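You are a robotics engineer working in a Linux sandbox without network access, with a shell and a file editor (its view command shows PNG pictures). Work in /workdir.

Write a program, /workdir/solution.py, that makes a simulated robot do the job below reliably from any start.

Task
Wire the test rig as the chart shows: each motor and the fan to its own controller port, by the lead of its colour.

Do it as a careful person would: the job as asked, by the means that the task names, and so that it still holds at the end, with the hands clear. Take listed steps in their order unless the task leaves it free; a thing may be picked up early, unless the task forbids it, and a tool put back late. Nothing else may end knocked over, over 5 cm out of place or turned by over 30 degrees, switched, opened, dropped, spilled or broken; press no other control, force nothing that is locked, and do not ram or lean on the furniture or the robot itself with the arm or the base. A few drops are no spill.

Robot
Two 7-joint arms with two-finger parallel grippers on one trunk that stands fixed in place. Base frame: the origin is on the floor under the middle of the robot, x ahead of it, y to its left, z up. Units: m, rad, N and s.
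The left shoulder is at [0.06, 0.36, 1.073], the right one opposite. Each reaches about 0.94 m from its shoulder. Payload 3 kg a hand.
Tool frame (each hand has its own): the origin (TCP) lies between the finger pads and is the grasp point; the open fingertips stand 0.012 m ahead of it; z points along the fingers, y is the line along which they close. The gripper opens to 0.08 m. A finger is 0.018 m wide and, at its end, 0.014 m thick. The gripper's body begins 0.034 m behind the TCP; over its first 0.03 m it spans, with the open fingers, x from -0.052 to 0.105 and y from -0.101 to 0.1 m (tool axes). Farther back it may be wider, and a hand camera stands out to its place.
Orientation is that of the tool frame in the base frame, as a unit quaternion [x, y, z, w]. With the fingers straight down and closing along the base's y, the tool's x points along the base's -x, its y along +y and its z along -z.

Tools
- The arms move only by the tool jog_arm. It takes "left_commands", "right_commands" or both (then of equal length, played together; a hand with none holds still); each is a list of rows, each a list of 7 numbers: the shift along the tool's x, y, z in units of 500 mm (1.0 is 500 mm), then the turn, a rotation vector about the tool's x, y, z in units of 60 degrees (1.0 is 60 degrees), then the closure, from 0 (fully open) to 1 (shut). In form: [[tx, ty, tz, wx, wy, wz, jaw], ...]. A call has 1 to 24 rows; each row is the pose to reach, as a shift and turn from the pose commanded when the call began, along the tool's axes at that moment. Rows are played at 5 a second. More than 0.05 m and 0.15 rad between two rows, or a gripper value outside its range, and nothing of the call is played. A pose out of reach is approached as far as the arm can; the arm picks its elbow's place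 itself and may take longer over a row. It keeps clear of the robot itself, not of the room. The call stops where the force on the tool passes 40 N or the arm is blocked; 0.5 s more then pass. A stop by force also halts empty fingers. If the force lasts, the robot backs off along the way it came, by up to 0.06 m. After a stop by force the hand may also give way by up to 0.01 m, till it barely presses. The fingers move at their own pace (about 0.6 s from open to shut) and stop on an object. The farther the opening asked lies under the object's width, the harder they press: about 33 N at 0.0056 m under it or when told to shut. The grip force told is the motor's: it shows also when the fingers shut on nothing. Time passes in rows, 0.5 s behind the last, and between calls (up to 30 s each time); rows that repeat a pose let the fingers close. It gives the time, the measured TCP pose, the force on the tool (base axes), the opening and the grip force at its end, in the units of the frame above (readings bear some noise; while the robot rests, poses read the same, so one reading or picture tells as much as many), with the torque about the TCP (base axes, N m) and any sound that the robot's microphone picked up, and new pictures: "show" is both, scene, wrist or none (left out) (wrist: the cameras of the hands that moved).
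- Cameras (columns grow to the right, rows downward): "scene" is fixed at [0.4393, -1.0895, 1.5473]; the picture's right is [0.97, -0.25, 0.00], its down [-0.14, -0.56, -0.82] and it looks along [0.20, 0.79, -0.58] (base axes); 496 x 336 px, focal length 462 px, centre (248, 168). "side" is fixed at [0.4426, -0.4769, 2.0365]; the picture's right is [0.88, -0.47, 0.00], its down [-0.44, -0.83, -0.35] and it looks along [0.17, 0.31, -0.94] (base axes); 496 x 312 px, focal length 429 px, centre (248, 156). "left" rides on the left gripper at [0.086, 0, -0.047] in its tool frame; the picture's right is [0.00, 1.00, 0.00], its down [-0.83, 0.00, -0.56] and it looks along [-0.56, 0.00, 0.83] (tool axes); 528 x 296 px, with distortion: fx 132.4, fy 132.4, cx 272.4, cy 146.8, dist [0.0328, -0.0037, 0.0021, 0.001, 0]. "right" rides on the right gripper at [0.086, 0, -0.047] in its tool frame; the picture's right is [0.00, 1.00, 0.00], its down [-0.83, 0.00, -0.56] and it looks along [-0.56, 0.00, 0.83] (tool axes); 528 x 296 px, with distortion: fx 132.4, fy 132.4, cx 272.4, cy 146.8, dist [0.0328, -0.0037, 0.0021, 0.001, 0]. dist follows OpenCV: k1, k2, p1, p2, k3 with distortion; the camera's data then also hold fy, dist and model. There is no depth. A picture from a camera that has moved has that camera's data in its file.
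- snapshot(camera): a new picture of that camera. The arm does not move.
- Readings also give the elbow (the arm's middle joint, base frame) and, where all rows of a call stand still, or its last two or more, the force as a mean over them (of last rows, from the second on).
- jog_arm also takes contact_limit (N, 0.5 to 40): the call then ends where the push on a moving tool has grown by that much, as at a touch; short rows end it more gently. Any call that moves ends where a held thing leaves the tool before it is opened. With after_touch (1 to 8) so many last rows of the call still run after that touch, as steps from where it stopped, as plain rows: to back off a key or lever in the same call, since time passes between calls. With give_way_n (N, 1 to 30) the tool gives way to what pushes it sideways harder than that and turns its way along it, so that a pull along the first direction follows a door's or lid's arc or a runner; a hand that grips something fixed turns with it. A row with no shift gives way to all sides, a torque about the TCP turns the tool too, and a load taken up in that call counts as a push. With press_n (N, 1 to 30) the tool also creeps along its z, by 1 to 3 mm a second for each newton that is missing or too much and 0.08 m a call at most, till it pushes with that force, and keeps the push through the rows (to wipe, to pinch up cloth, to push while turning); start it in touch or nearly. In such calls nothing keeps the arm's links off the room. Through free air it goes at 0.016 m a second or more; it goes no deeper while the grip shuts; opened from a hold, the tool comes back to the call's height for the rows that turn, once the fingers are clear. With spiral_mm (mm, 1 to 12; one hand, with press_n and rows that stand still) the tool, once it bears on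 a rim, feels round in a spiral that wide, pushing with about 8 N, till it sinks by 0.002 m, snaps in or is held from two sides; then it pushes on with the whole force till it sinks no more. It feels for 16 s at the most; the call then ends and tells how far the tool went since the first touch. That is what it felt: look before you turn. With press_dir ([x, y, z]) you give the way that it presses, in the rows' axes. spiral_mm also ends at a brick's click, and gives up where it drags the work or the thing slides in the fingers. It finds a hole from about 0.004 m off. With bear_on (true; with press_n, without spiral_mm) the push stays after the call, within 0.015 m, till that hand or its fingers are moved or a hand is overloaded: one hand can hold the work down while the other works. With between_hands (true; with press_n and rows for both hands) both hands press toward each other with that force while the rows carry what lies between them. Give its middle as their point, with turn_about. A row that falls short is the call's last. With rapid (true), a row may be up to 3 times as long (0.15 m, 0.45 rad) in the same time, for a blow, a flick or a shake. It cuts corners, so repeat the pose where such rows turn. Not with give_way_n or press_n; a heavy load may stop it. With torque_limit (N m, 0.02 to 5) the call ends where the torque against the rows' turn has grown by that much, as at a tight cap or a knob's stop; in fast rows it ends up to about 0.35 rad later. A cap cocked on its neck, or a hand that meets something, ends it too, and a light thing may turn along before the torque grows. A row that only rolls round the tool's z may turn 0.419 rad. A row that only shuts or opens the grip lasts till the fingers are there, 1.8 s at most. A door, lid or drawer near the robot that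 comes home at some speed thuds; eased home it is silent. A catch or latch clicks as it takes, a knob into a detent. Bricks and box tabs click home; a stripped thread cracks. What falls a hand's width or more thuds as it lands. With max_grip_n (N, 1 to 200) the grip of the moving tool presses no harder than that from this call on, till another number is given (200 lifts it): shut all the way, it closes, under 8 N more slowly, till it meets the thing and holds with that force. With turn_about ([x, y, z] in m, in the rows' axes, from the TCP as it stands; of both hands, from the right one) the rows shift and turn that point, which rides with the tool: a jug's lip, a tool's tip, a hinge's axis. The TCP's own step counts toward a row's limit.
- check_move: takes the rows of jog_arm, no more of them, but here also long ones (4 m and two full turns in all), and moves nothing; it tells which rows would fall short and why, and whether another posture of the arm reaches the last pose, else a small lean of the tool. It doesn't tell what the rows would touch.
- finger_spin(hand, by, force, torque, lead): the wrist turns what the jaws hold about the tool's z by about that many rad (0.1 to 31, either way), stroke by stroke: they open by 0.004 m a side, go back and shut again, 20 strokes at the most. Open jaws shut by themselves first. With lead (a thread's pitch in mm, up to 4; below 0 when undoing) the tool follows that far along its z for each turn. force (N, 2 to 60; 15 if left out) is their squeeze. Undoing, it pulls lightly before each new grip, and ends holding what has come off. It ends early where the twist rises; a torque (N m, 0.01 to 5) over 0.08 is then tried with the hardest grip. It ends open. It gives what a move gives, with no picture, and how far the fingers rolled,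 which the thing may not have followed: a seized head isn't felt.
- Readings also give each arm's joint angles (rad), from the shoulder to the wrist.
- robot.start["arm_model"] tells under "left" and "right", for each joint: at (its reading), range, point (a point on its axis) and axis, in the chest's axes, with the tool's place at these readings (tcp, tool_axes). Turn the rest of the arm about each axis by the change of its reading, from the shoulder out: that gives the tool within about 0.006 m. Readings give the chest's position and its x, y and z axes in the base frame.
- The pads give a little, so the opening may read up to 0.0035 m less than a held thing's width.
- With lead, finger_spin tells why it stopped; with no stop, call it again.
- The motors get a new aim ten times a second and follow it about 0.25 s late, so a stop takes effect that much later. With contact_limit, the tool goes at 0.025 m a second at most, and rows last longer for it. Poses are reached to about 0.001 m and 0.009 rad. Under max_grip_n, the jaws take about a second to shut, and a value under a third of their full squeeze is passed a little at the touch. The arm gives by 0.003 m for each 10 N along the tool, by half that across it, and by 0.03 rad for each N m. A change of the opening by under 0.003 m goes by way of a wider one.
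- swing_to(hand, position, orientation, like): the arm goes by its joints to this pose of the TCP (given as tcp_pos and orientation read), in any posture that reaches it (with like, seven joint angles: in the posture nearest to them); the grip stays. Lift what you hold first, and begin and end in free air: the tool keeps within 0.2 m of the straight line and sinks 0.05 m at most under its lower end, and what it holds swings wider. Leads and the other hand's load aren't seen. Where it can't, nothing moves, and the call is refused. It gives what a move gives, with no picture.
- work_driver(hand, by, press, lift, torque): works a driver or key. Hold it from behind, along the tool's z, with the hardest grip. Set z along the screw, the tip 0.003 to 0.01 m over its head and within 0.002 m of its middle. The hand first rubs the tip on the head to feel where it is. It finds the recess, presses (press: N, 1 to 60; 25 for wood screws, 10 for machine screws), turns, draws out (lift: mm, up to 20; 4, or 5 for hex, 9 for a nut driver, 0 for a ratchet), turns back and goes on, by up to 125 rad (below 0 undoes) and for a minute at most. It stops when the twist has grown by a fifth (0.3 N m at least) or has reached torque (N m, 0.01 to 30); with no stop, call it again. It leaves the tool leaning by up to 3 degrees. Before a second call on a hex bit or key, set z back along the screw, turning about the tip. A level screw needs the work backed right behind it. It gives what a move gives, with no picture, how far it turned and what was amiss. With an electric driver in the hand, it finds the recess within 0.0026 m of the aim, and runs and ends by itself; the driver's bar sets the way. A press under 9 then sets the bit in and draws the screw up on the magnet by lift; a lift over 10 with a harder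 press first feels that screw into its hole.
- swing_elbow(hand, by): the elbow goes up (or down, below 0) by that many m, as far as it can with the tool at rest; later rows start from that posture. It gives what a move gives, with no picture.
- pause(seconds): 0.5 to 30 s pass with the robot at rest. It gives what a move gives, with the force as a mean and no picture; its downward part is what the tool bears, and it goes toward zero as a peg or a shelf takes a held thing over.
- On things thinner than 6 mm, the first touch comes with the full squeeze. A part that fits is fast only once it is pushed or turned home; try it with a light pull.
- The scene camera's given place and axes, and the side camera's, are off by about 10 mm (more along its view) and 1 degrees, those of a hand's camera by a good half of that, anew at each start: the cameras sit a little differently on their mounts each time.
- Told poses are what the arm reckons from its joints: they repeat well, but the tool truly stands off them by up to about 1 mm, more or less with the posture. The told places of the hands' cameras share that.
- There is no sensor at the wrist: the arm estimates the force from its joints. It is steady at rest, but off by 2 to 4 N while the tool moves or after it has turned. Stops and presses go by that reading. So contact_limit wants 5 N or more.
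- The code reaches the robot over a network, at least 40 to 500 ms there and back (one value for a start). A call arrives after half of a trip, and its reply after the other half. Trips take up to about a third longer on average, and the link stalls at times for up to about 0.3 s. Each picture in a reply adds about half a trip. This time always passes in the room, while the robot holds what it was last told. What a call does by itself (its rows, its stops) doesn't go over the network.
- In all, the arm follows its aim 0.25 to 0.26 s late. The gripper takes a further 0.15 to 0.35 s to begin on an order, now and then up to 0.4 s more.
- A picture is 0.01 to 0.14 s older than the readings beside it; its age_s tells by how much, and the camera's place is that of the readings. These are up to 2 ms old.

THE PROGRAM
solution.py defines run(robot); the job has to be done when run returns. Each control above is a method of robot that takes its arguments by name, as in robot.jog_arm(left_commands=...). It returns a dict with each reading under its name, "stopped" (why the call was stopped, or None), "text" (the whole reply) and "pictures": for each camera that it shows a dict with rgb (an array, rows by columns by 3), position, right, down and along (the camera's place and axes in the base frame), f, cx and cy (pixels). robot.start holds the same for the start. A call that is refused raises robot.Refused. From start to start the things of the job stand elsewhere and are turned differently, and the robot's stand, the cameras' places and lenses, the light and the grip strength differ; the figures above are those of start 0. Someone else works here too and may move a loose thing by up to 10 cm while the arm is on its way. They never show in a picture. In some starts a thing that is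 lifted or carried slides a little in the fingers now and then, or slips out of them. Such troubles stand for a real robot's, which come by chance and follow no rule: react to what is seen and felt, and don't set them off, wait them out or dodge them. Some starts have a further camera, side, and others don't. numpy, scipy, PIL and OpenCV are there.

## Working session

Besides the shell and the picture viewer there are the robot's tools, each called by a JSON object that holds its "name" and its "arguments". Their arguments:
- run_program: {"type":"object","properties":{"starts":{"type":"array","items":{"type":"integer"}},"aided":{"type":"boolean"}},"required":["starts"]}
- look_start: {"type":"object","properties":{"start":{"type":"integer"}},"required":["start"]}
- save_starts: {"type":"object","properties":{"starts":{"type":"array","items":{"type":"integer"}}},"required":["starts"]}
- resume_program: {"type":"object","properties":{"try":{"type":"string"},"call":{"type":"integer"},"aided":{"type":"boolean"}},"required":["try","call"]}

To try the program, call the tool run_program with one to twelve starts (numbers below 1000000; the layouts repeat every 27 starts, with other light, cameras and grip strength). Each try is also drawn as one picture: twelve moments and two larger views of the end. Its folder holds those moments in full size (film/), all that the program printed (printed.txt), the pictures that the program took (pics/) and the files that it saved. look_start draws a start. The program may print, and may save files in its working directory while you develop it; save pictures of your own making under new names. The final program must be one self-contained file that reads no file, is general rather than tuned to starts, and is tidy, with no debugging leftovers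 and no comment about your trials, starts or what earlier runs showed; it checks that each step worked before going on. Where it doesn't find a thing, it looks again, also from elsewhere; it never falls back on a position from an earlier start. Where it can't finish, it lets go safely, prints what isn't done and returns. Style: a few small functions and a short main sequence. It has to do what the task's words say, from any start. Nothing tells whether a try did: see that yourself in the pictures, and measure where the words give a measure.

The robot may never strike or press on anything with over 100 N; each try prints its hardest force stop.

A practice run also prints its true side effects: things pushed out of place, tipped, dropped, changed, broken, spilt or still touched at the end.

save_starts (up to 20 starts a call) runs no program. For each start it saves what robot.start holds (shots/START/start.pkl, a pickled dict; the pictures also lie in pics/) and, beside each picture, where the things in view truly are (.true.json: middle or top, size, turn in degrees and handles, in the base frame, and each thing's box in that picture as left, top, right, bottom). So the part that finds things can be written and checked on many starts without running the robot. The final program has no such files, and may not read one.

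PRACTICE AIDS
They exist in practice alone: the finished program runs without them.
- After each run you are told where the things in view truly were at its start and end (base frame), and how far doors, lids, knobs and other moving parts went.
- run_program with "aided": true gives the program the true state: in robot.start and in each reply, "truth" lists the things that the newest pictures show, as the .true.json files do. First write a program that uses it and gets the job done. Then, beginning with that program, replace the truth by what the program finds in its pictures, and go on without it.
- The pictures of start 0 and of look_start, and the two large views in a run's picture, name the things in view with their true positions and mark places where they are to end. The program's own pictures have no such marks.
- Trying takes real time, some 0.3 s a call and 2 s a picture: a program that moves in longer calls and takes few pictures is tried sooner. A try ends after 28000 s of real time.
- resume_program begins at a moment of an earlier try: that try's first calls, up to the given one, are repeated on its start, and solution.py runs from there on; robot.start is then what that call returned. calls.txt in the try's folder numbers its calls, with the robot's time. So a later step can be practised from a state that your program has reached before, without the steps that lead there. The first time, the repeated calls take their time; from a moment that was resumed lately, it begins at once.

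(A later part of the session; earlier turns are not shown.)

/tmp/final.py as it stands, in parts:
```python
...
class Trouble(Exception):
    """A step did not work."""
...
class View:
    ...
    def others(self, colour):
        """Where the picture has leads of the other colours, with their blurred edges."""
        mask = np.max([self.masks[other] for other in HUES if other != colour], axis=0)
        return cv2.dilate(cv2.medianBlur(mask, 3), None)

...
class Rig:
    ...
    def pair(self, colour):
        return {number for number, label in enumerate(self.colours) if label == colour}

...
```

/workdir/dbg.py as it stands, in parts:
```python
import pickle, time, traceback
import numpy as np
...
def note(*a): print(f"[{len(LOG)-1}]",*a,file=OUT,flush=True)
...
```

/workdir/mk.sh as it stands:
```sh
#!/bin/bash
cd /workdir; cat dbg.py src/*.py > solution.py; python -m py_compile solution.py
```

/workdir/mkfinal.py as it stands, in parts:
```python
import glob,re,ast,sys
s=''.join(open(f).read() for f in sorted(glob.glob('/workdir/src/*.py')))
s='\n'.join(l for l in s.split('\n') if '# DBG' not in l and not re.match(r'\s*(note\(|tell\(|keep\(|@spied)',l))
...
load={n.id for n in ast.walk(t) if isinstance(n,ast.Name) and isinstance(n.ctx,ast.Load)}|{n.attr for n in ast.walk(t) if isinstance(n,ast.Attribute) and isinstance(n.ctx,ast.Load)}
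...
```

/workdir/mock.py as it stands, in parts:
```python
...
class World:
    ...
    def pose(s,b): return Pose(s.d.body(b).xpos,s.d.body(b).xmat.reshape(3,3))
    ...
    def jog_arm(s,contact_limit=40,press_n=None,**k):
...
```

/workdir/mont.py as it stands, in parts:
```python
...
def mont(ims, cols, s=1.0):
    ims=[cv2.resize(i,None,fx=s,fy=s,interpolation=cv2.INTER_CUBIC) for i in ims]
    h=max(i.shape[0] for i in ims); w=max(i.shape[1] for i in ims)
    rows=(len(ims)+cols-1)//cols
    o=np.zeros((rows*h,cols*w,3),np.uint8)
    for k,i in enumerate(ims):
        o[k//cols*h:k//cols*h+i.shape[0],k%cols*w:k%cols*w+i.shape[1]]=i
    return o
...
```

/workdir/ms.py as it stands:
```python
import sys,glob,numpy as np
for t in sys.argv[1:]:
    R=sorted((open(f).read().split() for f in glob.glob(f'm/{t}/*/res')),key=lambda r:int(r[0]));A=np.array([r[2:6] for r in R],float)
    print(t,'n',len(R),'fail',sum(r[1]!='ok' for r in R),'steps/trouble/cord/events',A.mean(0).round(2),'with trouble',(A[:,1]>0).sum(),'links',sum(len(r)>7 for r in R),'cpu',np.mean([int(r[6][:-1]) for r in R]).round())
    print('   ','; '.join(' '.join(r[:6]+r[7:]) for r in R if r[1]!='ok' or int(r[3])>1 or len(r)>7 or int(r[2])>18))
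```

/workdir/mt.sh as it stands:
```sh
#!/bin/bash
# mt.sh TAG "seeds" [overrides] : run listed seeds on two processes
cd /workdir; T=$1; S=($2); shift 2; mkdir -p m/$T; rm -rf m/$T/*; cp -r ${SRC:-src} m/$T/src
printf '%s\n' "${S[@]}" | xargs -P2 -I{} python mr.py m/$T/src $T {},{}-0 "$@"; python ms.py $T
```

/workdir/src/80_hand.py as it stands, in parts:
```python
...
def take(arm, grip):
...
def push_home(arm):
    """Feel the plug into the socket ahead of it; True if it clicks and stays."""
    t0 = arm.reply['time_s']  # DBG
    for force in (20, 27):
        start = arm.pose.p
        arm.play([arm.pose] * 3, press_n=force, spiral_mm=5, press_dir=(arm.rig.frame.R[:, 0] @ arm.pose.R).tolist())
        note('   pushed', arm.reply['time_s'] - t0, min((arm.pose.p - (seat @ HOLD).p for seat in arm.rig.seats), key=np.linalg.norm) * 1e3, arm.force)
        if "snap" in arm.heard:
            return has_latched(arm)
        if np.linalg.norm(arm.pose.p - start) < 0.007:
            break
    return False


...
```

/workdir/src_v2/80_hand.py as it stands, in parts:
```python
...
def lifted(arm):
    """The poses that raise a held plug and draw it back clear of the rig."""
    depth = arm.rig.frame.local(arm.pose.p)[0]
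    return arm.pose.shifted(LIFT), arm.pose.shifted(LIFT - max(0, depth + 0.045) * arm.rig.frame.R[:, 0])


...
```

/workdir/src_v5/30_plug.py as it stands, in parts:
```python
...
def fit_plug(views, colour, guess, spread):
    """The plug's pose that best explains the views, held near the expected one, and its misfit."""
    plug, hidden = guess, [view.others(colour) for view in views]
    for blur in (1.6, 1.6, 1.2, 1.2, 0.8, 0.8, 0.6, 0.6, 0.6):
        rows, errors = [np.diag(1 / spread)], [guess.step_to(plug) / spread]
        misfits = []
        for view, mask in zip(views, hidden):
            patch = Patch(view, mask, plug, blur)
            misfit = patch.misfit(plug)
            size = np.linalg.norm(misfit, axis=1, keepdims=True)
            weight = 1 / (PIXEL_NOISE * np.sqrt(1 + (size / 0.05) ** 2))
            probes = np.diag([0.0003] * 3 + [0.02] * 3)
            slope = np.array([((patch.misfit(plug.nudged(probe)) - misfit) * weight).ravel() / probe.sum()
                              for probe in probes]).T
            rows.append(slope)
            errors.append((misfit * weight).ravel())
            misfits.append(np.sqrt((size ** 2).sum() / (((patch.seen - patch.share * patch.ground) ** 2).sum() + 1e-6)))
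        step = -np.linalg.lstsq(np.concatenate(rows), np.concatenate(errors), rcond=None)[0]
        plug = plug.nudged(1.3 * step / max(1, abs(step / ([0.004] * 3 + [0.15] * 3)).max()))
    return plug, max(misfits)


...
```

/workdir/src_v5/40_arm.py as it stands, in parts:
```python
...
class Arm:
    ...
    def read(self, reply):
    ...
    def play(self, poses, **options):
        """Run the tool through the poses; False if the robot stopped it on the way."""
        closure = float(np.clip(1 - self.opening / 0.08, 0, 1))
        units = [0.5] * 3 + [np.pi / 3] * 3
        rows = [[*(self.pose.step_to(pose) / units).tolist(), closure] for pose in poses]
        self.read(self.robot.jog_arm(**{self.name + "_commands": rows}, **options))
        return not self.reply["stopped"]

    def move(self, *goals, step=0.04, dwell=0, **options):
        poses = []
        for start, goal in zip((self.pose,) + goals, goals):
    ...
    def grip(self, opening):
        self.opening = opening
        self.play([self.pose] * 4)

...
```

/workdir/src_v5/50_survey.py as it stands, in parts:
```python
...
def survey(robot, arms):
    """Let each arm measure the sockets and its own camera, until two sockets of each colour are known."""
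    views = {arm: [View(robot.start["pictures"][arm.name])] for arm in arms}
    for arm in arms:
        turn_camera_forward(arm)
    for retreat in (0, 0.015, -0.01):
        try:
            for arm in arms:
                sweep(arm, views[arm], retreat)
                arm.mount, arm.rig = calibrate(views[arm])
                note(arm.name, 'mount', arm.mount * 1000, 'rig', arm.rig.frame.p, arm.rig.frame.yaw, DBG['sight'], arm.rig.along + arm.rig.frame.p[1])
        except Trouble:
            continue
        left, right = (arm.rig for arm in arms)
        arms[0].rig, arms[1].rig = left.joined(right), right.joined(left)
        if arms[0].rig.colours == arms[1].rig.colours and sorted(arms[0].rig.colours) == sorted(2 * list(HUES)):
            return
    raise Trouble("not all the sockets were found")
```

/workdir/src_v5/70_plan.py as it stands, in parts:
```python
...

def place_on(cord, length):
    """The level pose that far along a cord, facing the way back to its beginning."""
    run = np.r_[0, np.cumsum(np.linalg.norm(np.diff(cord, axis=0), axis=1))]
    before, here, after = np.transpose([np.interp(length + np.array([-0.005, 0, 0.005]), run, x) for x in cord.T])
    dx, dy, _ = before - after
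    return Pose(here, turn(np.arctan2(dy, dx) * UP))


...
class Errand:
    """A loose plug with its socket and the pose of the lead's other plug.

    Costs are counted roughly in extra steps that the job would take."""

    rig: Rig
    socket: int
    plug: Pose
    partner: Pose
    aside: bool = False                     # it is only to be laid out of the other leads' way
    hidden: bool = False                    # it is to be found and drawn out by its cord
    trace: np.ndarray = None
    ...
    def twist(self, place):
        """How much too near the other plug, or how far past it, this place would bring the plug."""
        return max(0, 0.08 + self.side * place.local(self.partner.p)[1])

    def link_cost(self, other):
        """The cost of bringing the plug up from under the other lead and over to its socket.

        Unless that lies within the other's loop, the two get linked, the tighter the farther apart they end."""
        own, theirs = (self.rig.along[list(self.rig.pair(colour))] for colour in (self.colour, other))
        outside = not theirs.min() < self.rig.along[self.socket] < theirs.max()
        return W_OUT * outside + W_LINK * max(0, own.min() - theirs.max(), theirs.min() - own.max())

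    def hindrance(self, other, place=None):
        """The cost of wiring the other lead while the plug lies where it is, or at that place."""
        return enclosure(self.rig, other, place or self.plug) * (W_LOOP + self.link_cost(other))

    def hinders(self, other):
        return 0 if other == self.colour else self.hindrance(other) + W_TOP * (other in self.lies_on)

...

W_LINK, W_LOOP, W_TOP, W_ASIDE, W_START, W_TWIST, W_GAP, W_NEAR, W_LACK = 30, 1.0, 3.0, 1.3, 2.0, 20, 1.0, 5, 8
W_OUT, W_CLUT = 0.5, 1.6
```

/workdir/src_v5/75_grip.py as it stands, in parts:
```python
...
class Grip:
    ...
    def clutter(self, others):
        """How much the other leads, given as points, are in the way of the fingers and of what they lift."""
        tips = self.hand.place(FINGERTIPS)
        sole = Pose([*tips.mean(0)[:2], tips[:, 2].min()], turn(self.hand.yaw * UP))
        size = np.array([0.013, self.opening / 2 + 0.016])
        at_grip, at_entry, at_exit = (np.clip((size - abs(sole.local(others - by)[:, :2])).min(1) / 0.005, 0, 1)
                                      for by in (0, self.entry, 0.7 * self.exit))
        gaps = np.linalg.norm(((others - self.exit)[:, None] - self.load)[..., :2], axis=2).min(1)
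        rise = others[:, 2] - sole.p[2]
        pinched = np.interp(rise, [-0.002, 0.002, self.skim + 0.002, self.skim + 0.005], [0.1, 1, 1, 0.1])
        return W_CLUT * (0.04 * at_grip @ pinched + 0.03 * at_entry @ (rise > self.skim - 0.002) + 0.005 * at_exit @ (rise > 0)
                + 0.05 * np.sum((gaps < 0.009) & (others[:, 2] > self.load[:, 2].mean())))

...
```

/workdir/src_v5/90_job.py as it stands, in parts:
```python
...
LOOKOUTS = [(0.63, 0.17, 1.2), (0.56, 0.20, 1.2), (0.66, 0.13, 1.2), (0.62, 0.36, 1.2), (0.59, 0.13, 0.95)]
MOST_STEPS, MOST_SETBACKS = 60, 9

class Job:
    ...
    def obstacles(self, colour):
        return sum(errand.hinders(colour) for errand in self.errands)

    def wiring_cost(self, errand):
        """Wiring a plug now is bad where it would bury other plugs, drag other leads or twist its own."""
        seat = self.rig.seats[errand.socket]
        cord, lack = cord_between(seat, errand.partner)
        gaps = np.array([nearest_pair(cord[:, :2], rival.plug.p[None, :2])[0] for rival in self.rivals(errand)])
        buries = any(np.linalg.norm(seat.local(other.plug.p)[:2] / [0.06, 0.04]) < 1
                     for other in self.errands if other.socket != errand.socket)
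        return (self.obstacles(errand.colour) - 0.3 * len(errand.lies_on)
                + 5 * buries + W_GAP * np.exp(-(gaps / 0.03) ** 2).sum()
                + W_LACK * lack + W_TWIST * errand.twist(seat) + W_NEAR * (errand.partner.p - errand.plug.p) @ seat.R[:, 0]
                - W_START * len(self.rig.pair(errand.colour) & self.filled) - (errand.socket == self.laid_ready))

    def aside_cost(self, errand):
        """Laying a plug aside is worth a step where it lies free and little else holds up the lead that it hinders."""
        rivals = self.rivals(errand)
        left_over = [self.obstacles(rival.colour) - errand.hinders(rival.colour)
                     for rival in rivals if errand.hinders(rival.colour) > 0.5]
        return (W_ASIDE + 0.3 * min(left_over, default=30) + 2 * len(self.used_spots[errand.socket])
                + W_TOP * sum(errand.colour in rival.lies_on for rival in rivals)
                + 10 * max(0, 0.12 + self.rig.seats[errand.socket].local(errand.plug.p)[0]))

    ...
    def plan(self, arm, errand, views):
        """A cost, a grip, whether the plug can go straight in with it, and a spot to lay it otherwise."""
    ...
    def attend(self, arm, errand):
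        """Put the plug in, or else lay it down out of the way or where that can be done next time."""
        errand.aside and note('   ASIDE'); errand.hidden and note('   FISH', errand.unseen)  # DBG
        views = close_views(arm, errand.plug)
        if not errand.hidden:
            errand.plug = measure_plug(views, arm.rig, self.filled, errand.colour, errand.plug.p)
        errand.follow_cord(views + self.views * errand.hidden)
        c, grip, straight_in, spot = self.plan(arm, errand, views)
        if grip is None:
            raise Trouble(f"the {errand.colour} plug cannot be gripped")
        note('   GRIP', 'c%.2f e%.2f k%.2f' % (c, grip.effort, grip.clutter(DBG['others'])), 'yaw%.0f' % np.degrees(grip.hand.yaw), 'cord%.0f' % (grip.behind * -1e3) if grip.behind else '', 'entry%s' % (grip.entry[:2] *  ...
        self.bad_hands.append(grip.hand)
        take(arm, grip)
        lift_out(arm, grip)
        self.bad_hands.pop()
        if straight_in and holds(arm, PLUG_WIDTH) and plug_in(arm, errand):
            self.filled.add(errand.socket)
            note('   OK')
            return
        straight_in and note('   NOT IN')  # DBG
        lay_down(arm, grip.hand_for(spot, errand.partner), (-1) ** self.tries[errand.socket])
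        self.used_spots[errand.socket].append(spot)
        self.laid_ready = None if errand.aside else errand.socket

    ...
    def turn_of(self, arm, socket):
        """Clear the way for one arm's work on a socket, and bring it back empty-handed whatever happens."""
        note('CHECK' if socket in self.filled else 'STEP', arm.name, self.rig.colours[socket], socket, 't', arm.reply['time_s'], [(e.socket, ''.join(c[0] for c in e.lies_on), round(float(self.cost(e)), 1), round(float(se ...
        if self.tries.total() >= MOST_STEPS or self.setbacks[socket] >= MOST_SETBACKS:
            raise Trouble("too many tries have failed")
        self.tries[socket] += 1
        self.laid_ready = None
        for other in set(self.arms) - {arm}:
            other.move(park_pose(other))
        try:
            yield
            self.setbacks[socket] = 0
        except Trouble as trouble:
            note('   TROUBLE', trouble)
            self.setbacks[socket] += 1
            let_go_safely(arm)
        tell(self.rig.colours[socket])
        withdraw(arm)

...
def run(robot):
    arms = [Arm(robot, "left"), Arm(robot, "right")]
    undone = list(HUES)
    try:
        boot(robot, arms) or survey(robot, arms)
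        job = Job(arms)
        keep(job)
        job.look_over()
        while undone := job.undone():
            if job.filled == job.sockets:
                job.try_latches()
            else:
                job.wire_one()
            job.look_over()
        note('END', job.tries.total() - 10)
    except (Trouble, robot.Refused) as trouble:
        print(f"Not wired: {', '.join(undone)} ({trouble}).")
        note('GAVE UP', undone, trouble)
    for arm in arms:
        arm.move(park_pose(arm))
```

{"name": "resume_program", "arguments": {"try": "012_start41", "call": 484, "aided": true}}

```text
start 41: the program ran to its end; ended at 1016 s after 140 calls; force stops 0; side effects: none; picture: runs/016_start41/film.png
truly, at the start (base frame, m): red lead middle [0.683, 0.281, 0.743]; red plug middle [0.787, 0.276, 0.746], turned -121.0 degrees; red plug middle [0.735, 0.191, 0.746], turned -121.0 degrees; blue lead middle [0.63, -0.019, 0.743]; blue plug middle [0.705, 0.054, 0.746], turned -75.0 degrees; blue plug middle [0.732, -0.043, 0.746], turned -75.0 degrees; yellow lead middle [0.657, -0.038, 0.745]; yellow plug middle [0.751, 0.012, 0.746], turned -96.0 degrees; yellow plug middle [0.741, -0.088, 0.746], turned -96.0 degrees; green lead middle [0.576, -0.142, 0.743]; green plug middle [0.664, -0.086, 0.746], turned -86.0 degrees; green plug middle [0.671, -0.186, 0.746], turned -86.0 degrees; orange lead middle [0.632, -0.337, 0.743]; orange plug middle [0.719, -0.279, 0.746], turned -85.0 degrees; orange plug middle [0.727, -0.379, 0.746], turned -85.0 degrees
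truly, at the end (base frame, m): red lead middle [0.695, 0.14, 0.755]; red plug middle [0.782, 0.209, 0.77], turned -89.0 degrees; red plug middle [0.782, 0.07, 0.77], turned -90.0 degrees; blue lead middle [0.694, 0.082, 0.757]; blue plug middle [0.783, 0.14, 0.77], turned -90.0 degrees; blue plug middle [0.782, 0.023, 0.771], turned -91.0 degrees; yellow lead middle [0.698, -0.108, 0.758]; yellow plug middle [0.782, -0.025, 0.77], turned -90.0 degrees; yellow plug middle [0.782, -0.19, 0.77], turned -91.0 degrees; green lead middle [0.701, -0.164, 0.755]; green plug middle [0.782, -0.073, 0.77], turned -90.0 degrees; green plug middle [0.782, -0.255, 0.77], turned -90.0 degrees; orange lead middle [0.704, -0.218, 0.754]; orange plug middle [0.782, -0.121, 0.77], turned -90.0 degrees; orange plug middle [0.782, -0.32, 0.77], turned -91.0 degrees
```

```bash
cd /workdir && grep -E "pressed|tug|>>" runs/016_start41/out.txt | cut -c1-260
```

```text
[10]    pressed 0.29999999204566563 [-19.6   1.9   3.5]
[12]    tug 0.0999999973485552 [ 6.3 -0.6 -0.5]
[23]    pressed 0.30002302000146075 [-19.3   1.7   5.5]
[25]    tug 0.0 [ 7.7 -2.   1.3]
[36]    pressed 0.30002302000157177 [-19.3   2.8   3.7]
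[38]    tug 0.09999999734866623 [ 6.1 -1.9 -1.3]
[49]    pressed 3.3000459684142447 [-13.1   3.    3.2]
[51]    tug 0.0 [ 5.4 -2.6  0.5]
[62]    pressed 0.20005182394932108 [-21.4  -4.9   4.6]
[64]    tug 0.10005183739187808 [ 7.3  0.2 -0.9]
[75]    pressed 0.29999995967232895 [-20.  -3.   5.]
[77]    tug 0.099999986557443 [5.3 1.5 0.2]
[88]    pressed 0.300051810506653 [-17.6  -1.8   4. ]
[90]    tug 0.10005183739176705 [ 7.6  2.2 -2. ]
[101]    pressed 0.399999946229883 [-20.7  -3.1   2.1]
[103]    tug 0.20005182394921006 [ 5.5  1.4 -2.1]
[114]    pressed 0.29999995967244 [-22.2  -3.7   4.2]
[116]    tug 0.09999998655755402 [ 3.8 -2.6 -0.3]
[127]    pressed 0.4998962311185669 [-19.1  -2.3   7.7]
[129]    tug 0.199999973114886 [ 8.2 -1.4  1.2]
```

```bash
cd /workdir && python - <<'E'
def sub(p,*pairs):
    p='/workdir/src/'+p;s=open(p).read()
    for a,b in pairs:
        assert a in s,(p,a)
        s=s.replace(a,b)
    open(p,'w').write(s)
sub('70_plan.py',
('''W_LINK, W_LOOP, W_TOP, W_ASIDE, W_START, W_TWIST, W_GAP, W_NEAR, W_LACK = 30, 1.0, 3.0, 1.3, 2.0, 20, 1.0, 5, 8
W_OUT, W_CLUT = 0.5, 1.6


''',''),
('''def place_on(''','''# Costs are counted roughly in extra steps that the job would take.
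UPSET_COST = 3.0                    # of lifting a lead that another one lies on
ASIDE_COST = 1.3                    # of laying a plug aside


def place_on('''),
('''    """A loose plug with its socket and the pose of the lead's other plug.

    Costs are counted roughly in extra steps that the job would take."""''','''    """A loose plug with its socket and the pose of the lead's other plug."""'''),
('W_OUT * outside + W_LINK *','0.5 * outside + 30 *'),('(W_LOOP + ','(1 + '),('W_TOP','UPSET_COST'))
sub('75_grip.py',
('''        return W_CLUT * (0.04 * at_grip @ pinched + 0.03 * at_entry @ (rise > self.skim - 0.002) + 0.005 * at_exit @ (rise > 0)
                + 0.05 * np.sum((gaps < 0.009) & (others[:, 2] > self.load[:, 2].mean())))''',
'''        lifted = (gaps < 0.009) & (others[:, 2] > self.load[:, 2].mean())
        return (0.064 * at_grip @ pinched + 0.048 * at_entry @ (rise > self.skim - 0.002)
                + 0.008 * at_exit @ (rise > 0) + 0.08 * lifted.sum())'''))
sub('90_job.py',
('''        return (self.obstacles(errand.colour) - 0.3 * len(errand.lies_on)
                + 5 * buries + W_GAP * np.exp(-(gaps / 0.03) ** 2).sum()
                + W_LACK * lack + W_TWIST * errand.twist(seat) + W_NEAR * (errand.partner.p - errand.plug.p) @ seat.R[:, 0]
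                - W_START * len(self.rig.pair(errand.colour) & self.filled) - (errand.socket == self.laid_ready))''',
'''        to_others = self.obstacles(errand.colour) + 5 * buries + np.exp(-(gaps / 0.03) ** 2).sum()
        to_itself = 8 * lack + 20 * errand.twist(seat) + 5 * (errand.partner.p - errand.plug.p) @ seat.R[:, 0]
        begun = 2 * len(self.rig.pair(errand.colour) & self.filled) + (errand.socket == self.laid_ready)
        return to_others + to_itself - begun - 0.3 * len(errand.lies_on)'''),
('W_ASIDE','ASIDE_COST'),('W_TOP','UPSET_COST'),
('"""Laying a plug aside is worth a step where it lies free and little else holds up the lead that it hinders."""','"""Laying a plug aside pays where it lies free and little else holds up the lead that it hinders."""'),
('MOST_STEPS, MOST_SETBACKS = 60, 9','MOST_STEPS, MOST_SETBACKS = 75, 9'),
('''        c, grip, straight_in, spot = self.plan(arm, errand, views)
''','''        _, grip, straight_in, spot = self.plan(arm, errand, views)
'''),("% (c, grip.effort","% (_, grip.effort"),
('        except Trouble as trouble:\n            note(\'   TROUBLE\', trouble)','        except Trouble:\n            note(\'   TROUBLE\', sys.exc_info()[1])'),
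('except (Trouble, robot.Refused) as trouble','except Trouble as trouble'))
sub('40_arm.py',
('''        self.read(self.robot.jog_arm(**{self.name + "_commands": rows}, **options))
''','''        try:
            self.read(self.robot.jog_arm(**{self.name + "_commands": rows}, **options))
        except self.robot.Refused as refusal:
            raise Trouble("a move was refused") from refusal
'''))
sub('80_hand.py',
('''    for force in (20, 27):
        start = arm.pose.p
        arm.play([arm.pose] * 3, press_n=force, spiral_mm=5, press_dir=(arm.rig.frame.R[:, 0] @ arm.pose.R).tolist())''',
'''    for force in (20, 27):
        start, ahead = arm.pose.p, arm.rig.frame.R[:, 0] @ arm.pose.R
        arm.play([arm.pose] * 3, press_n=force, spiral_mm=5, press_dir=ahead.tolist())'''))
sub('30_plug.py',
('''            misfits.append(np.sqrt((size ** 2).sum() / (((patch.seen - patch.share * patch.ground) ** 2).sum() + 1e-6)))''',
'''            misfits.append(np.linalg.norm(size) / (np.linalg.norm(patch.seen - patch.share * patch.ground) + 1e-3))'''))
E
sed -i 's/^import pickle, time, traceback/import pickle, sys, time, traceback/' dbg.py; ./mk.sh; python mkfinal.py /tmp/final.py; awk 'length>116{print FILENAME": "FNR": "$0}' /tmp/final.py
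python - <<'E'
import pickle,cv2,numpy as np,sys
sys.path.insert(0,'/workdir')
from mont import mont
ims=[]
for r in ('013_start57','013_start78','013_start88','013_start68','013_start69','013_start80'):
    L=pickle.load(open(f'/workdir/runs/{r}/log.pkl','rb'));ims.append(L[0]['pictures']['scene']['rgb'][20:220,150:450,::-1].copy())
cv2.imwrite('/workdir/v/a.png',mont(ims,3,1.7))
E
```

```text
unused set()
undefined set()
long lines [] lines 1336
/tmp/final.py: 747:     covered = np.array([view.sample(view.others(colour) & (1 - view.masks[colour]), trace[None])[0] for view in views])
/tmp/final.py: 750:     shares = {name: sum(view.sample(cv2.blur(np.float32(view.masks[name]), (11, 11)), trace[None])[0] for view in views)
/tmp/final.py: 859:         return sum(self.hindrance(rival.colour, place) + UPSET_COST * (nearest_pair(cord, rival.trace[::4])[0] < 0.012)
```

View /workdir/v/a.png

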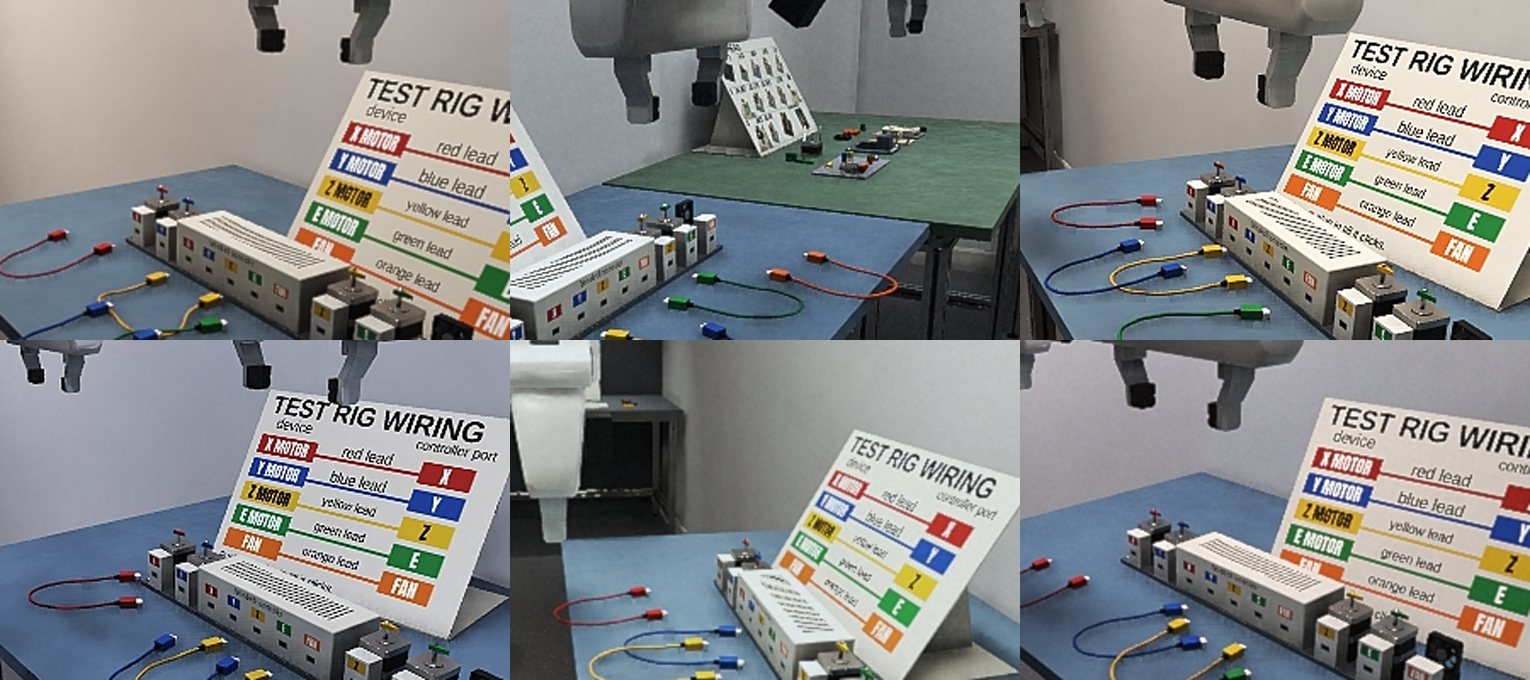

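View /workdir/runs/016_start41/film.png

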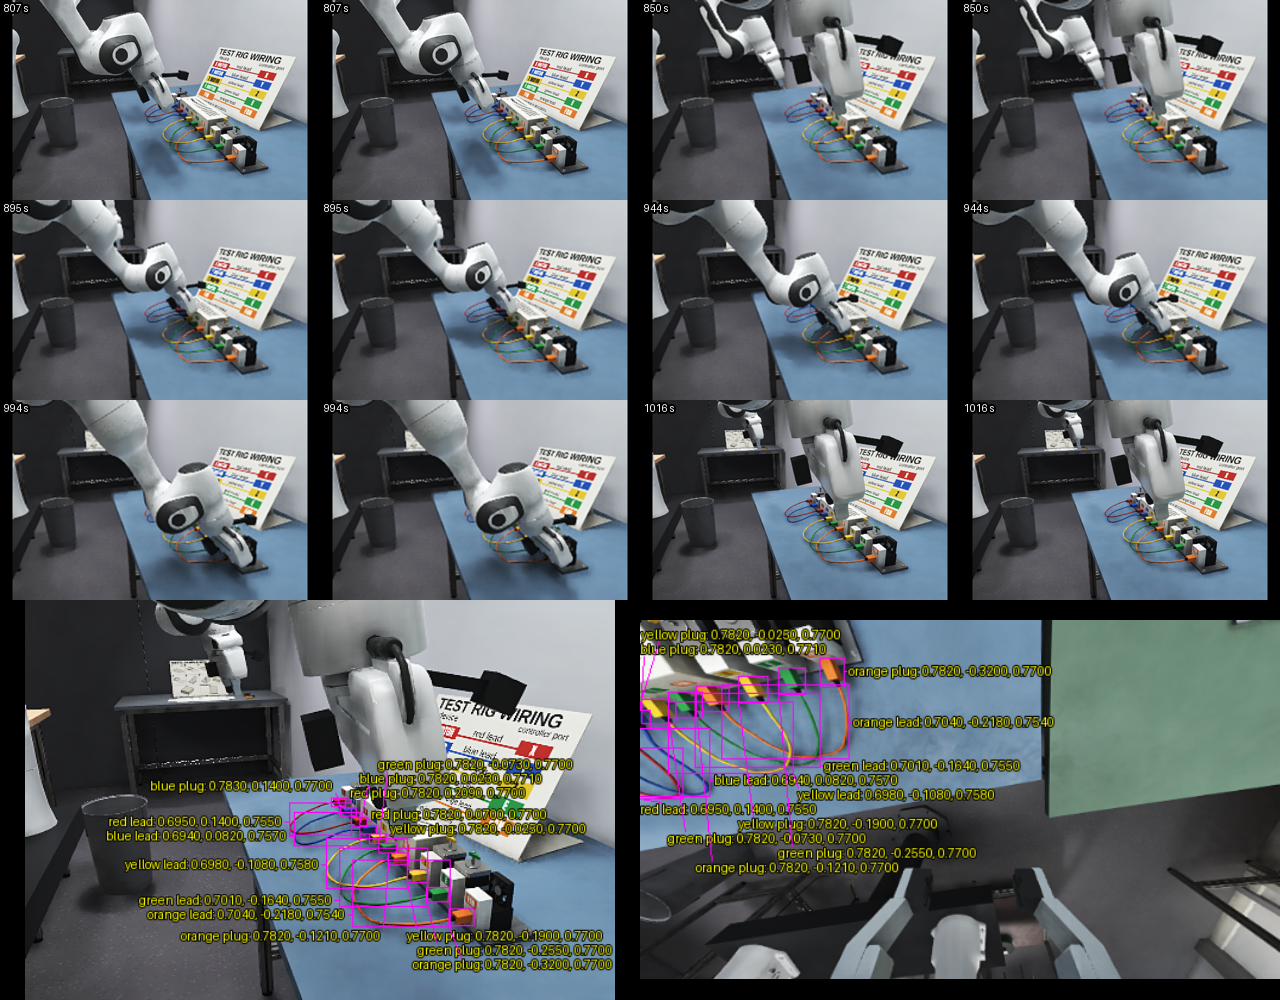

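```bash
cd /workdir && ./mt.sh d "1 2 3 43 79 84" >/dev/null 2>&1; python ms.py d; ./mk.sh
```

```text
d n 6 fail 0 steps/trouble/cord/events [14.5   1.17  1.83  0.33] with trouble 4 links 0 cpu 56.0
    3 ok 15 2 2 0; 79 ok 17 3 2 0
```

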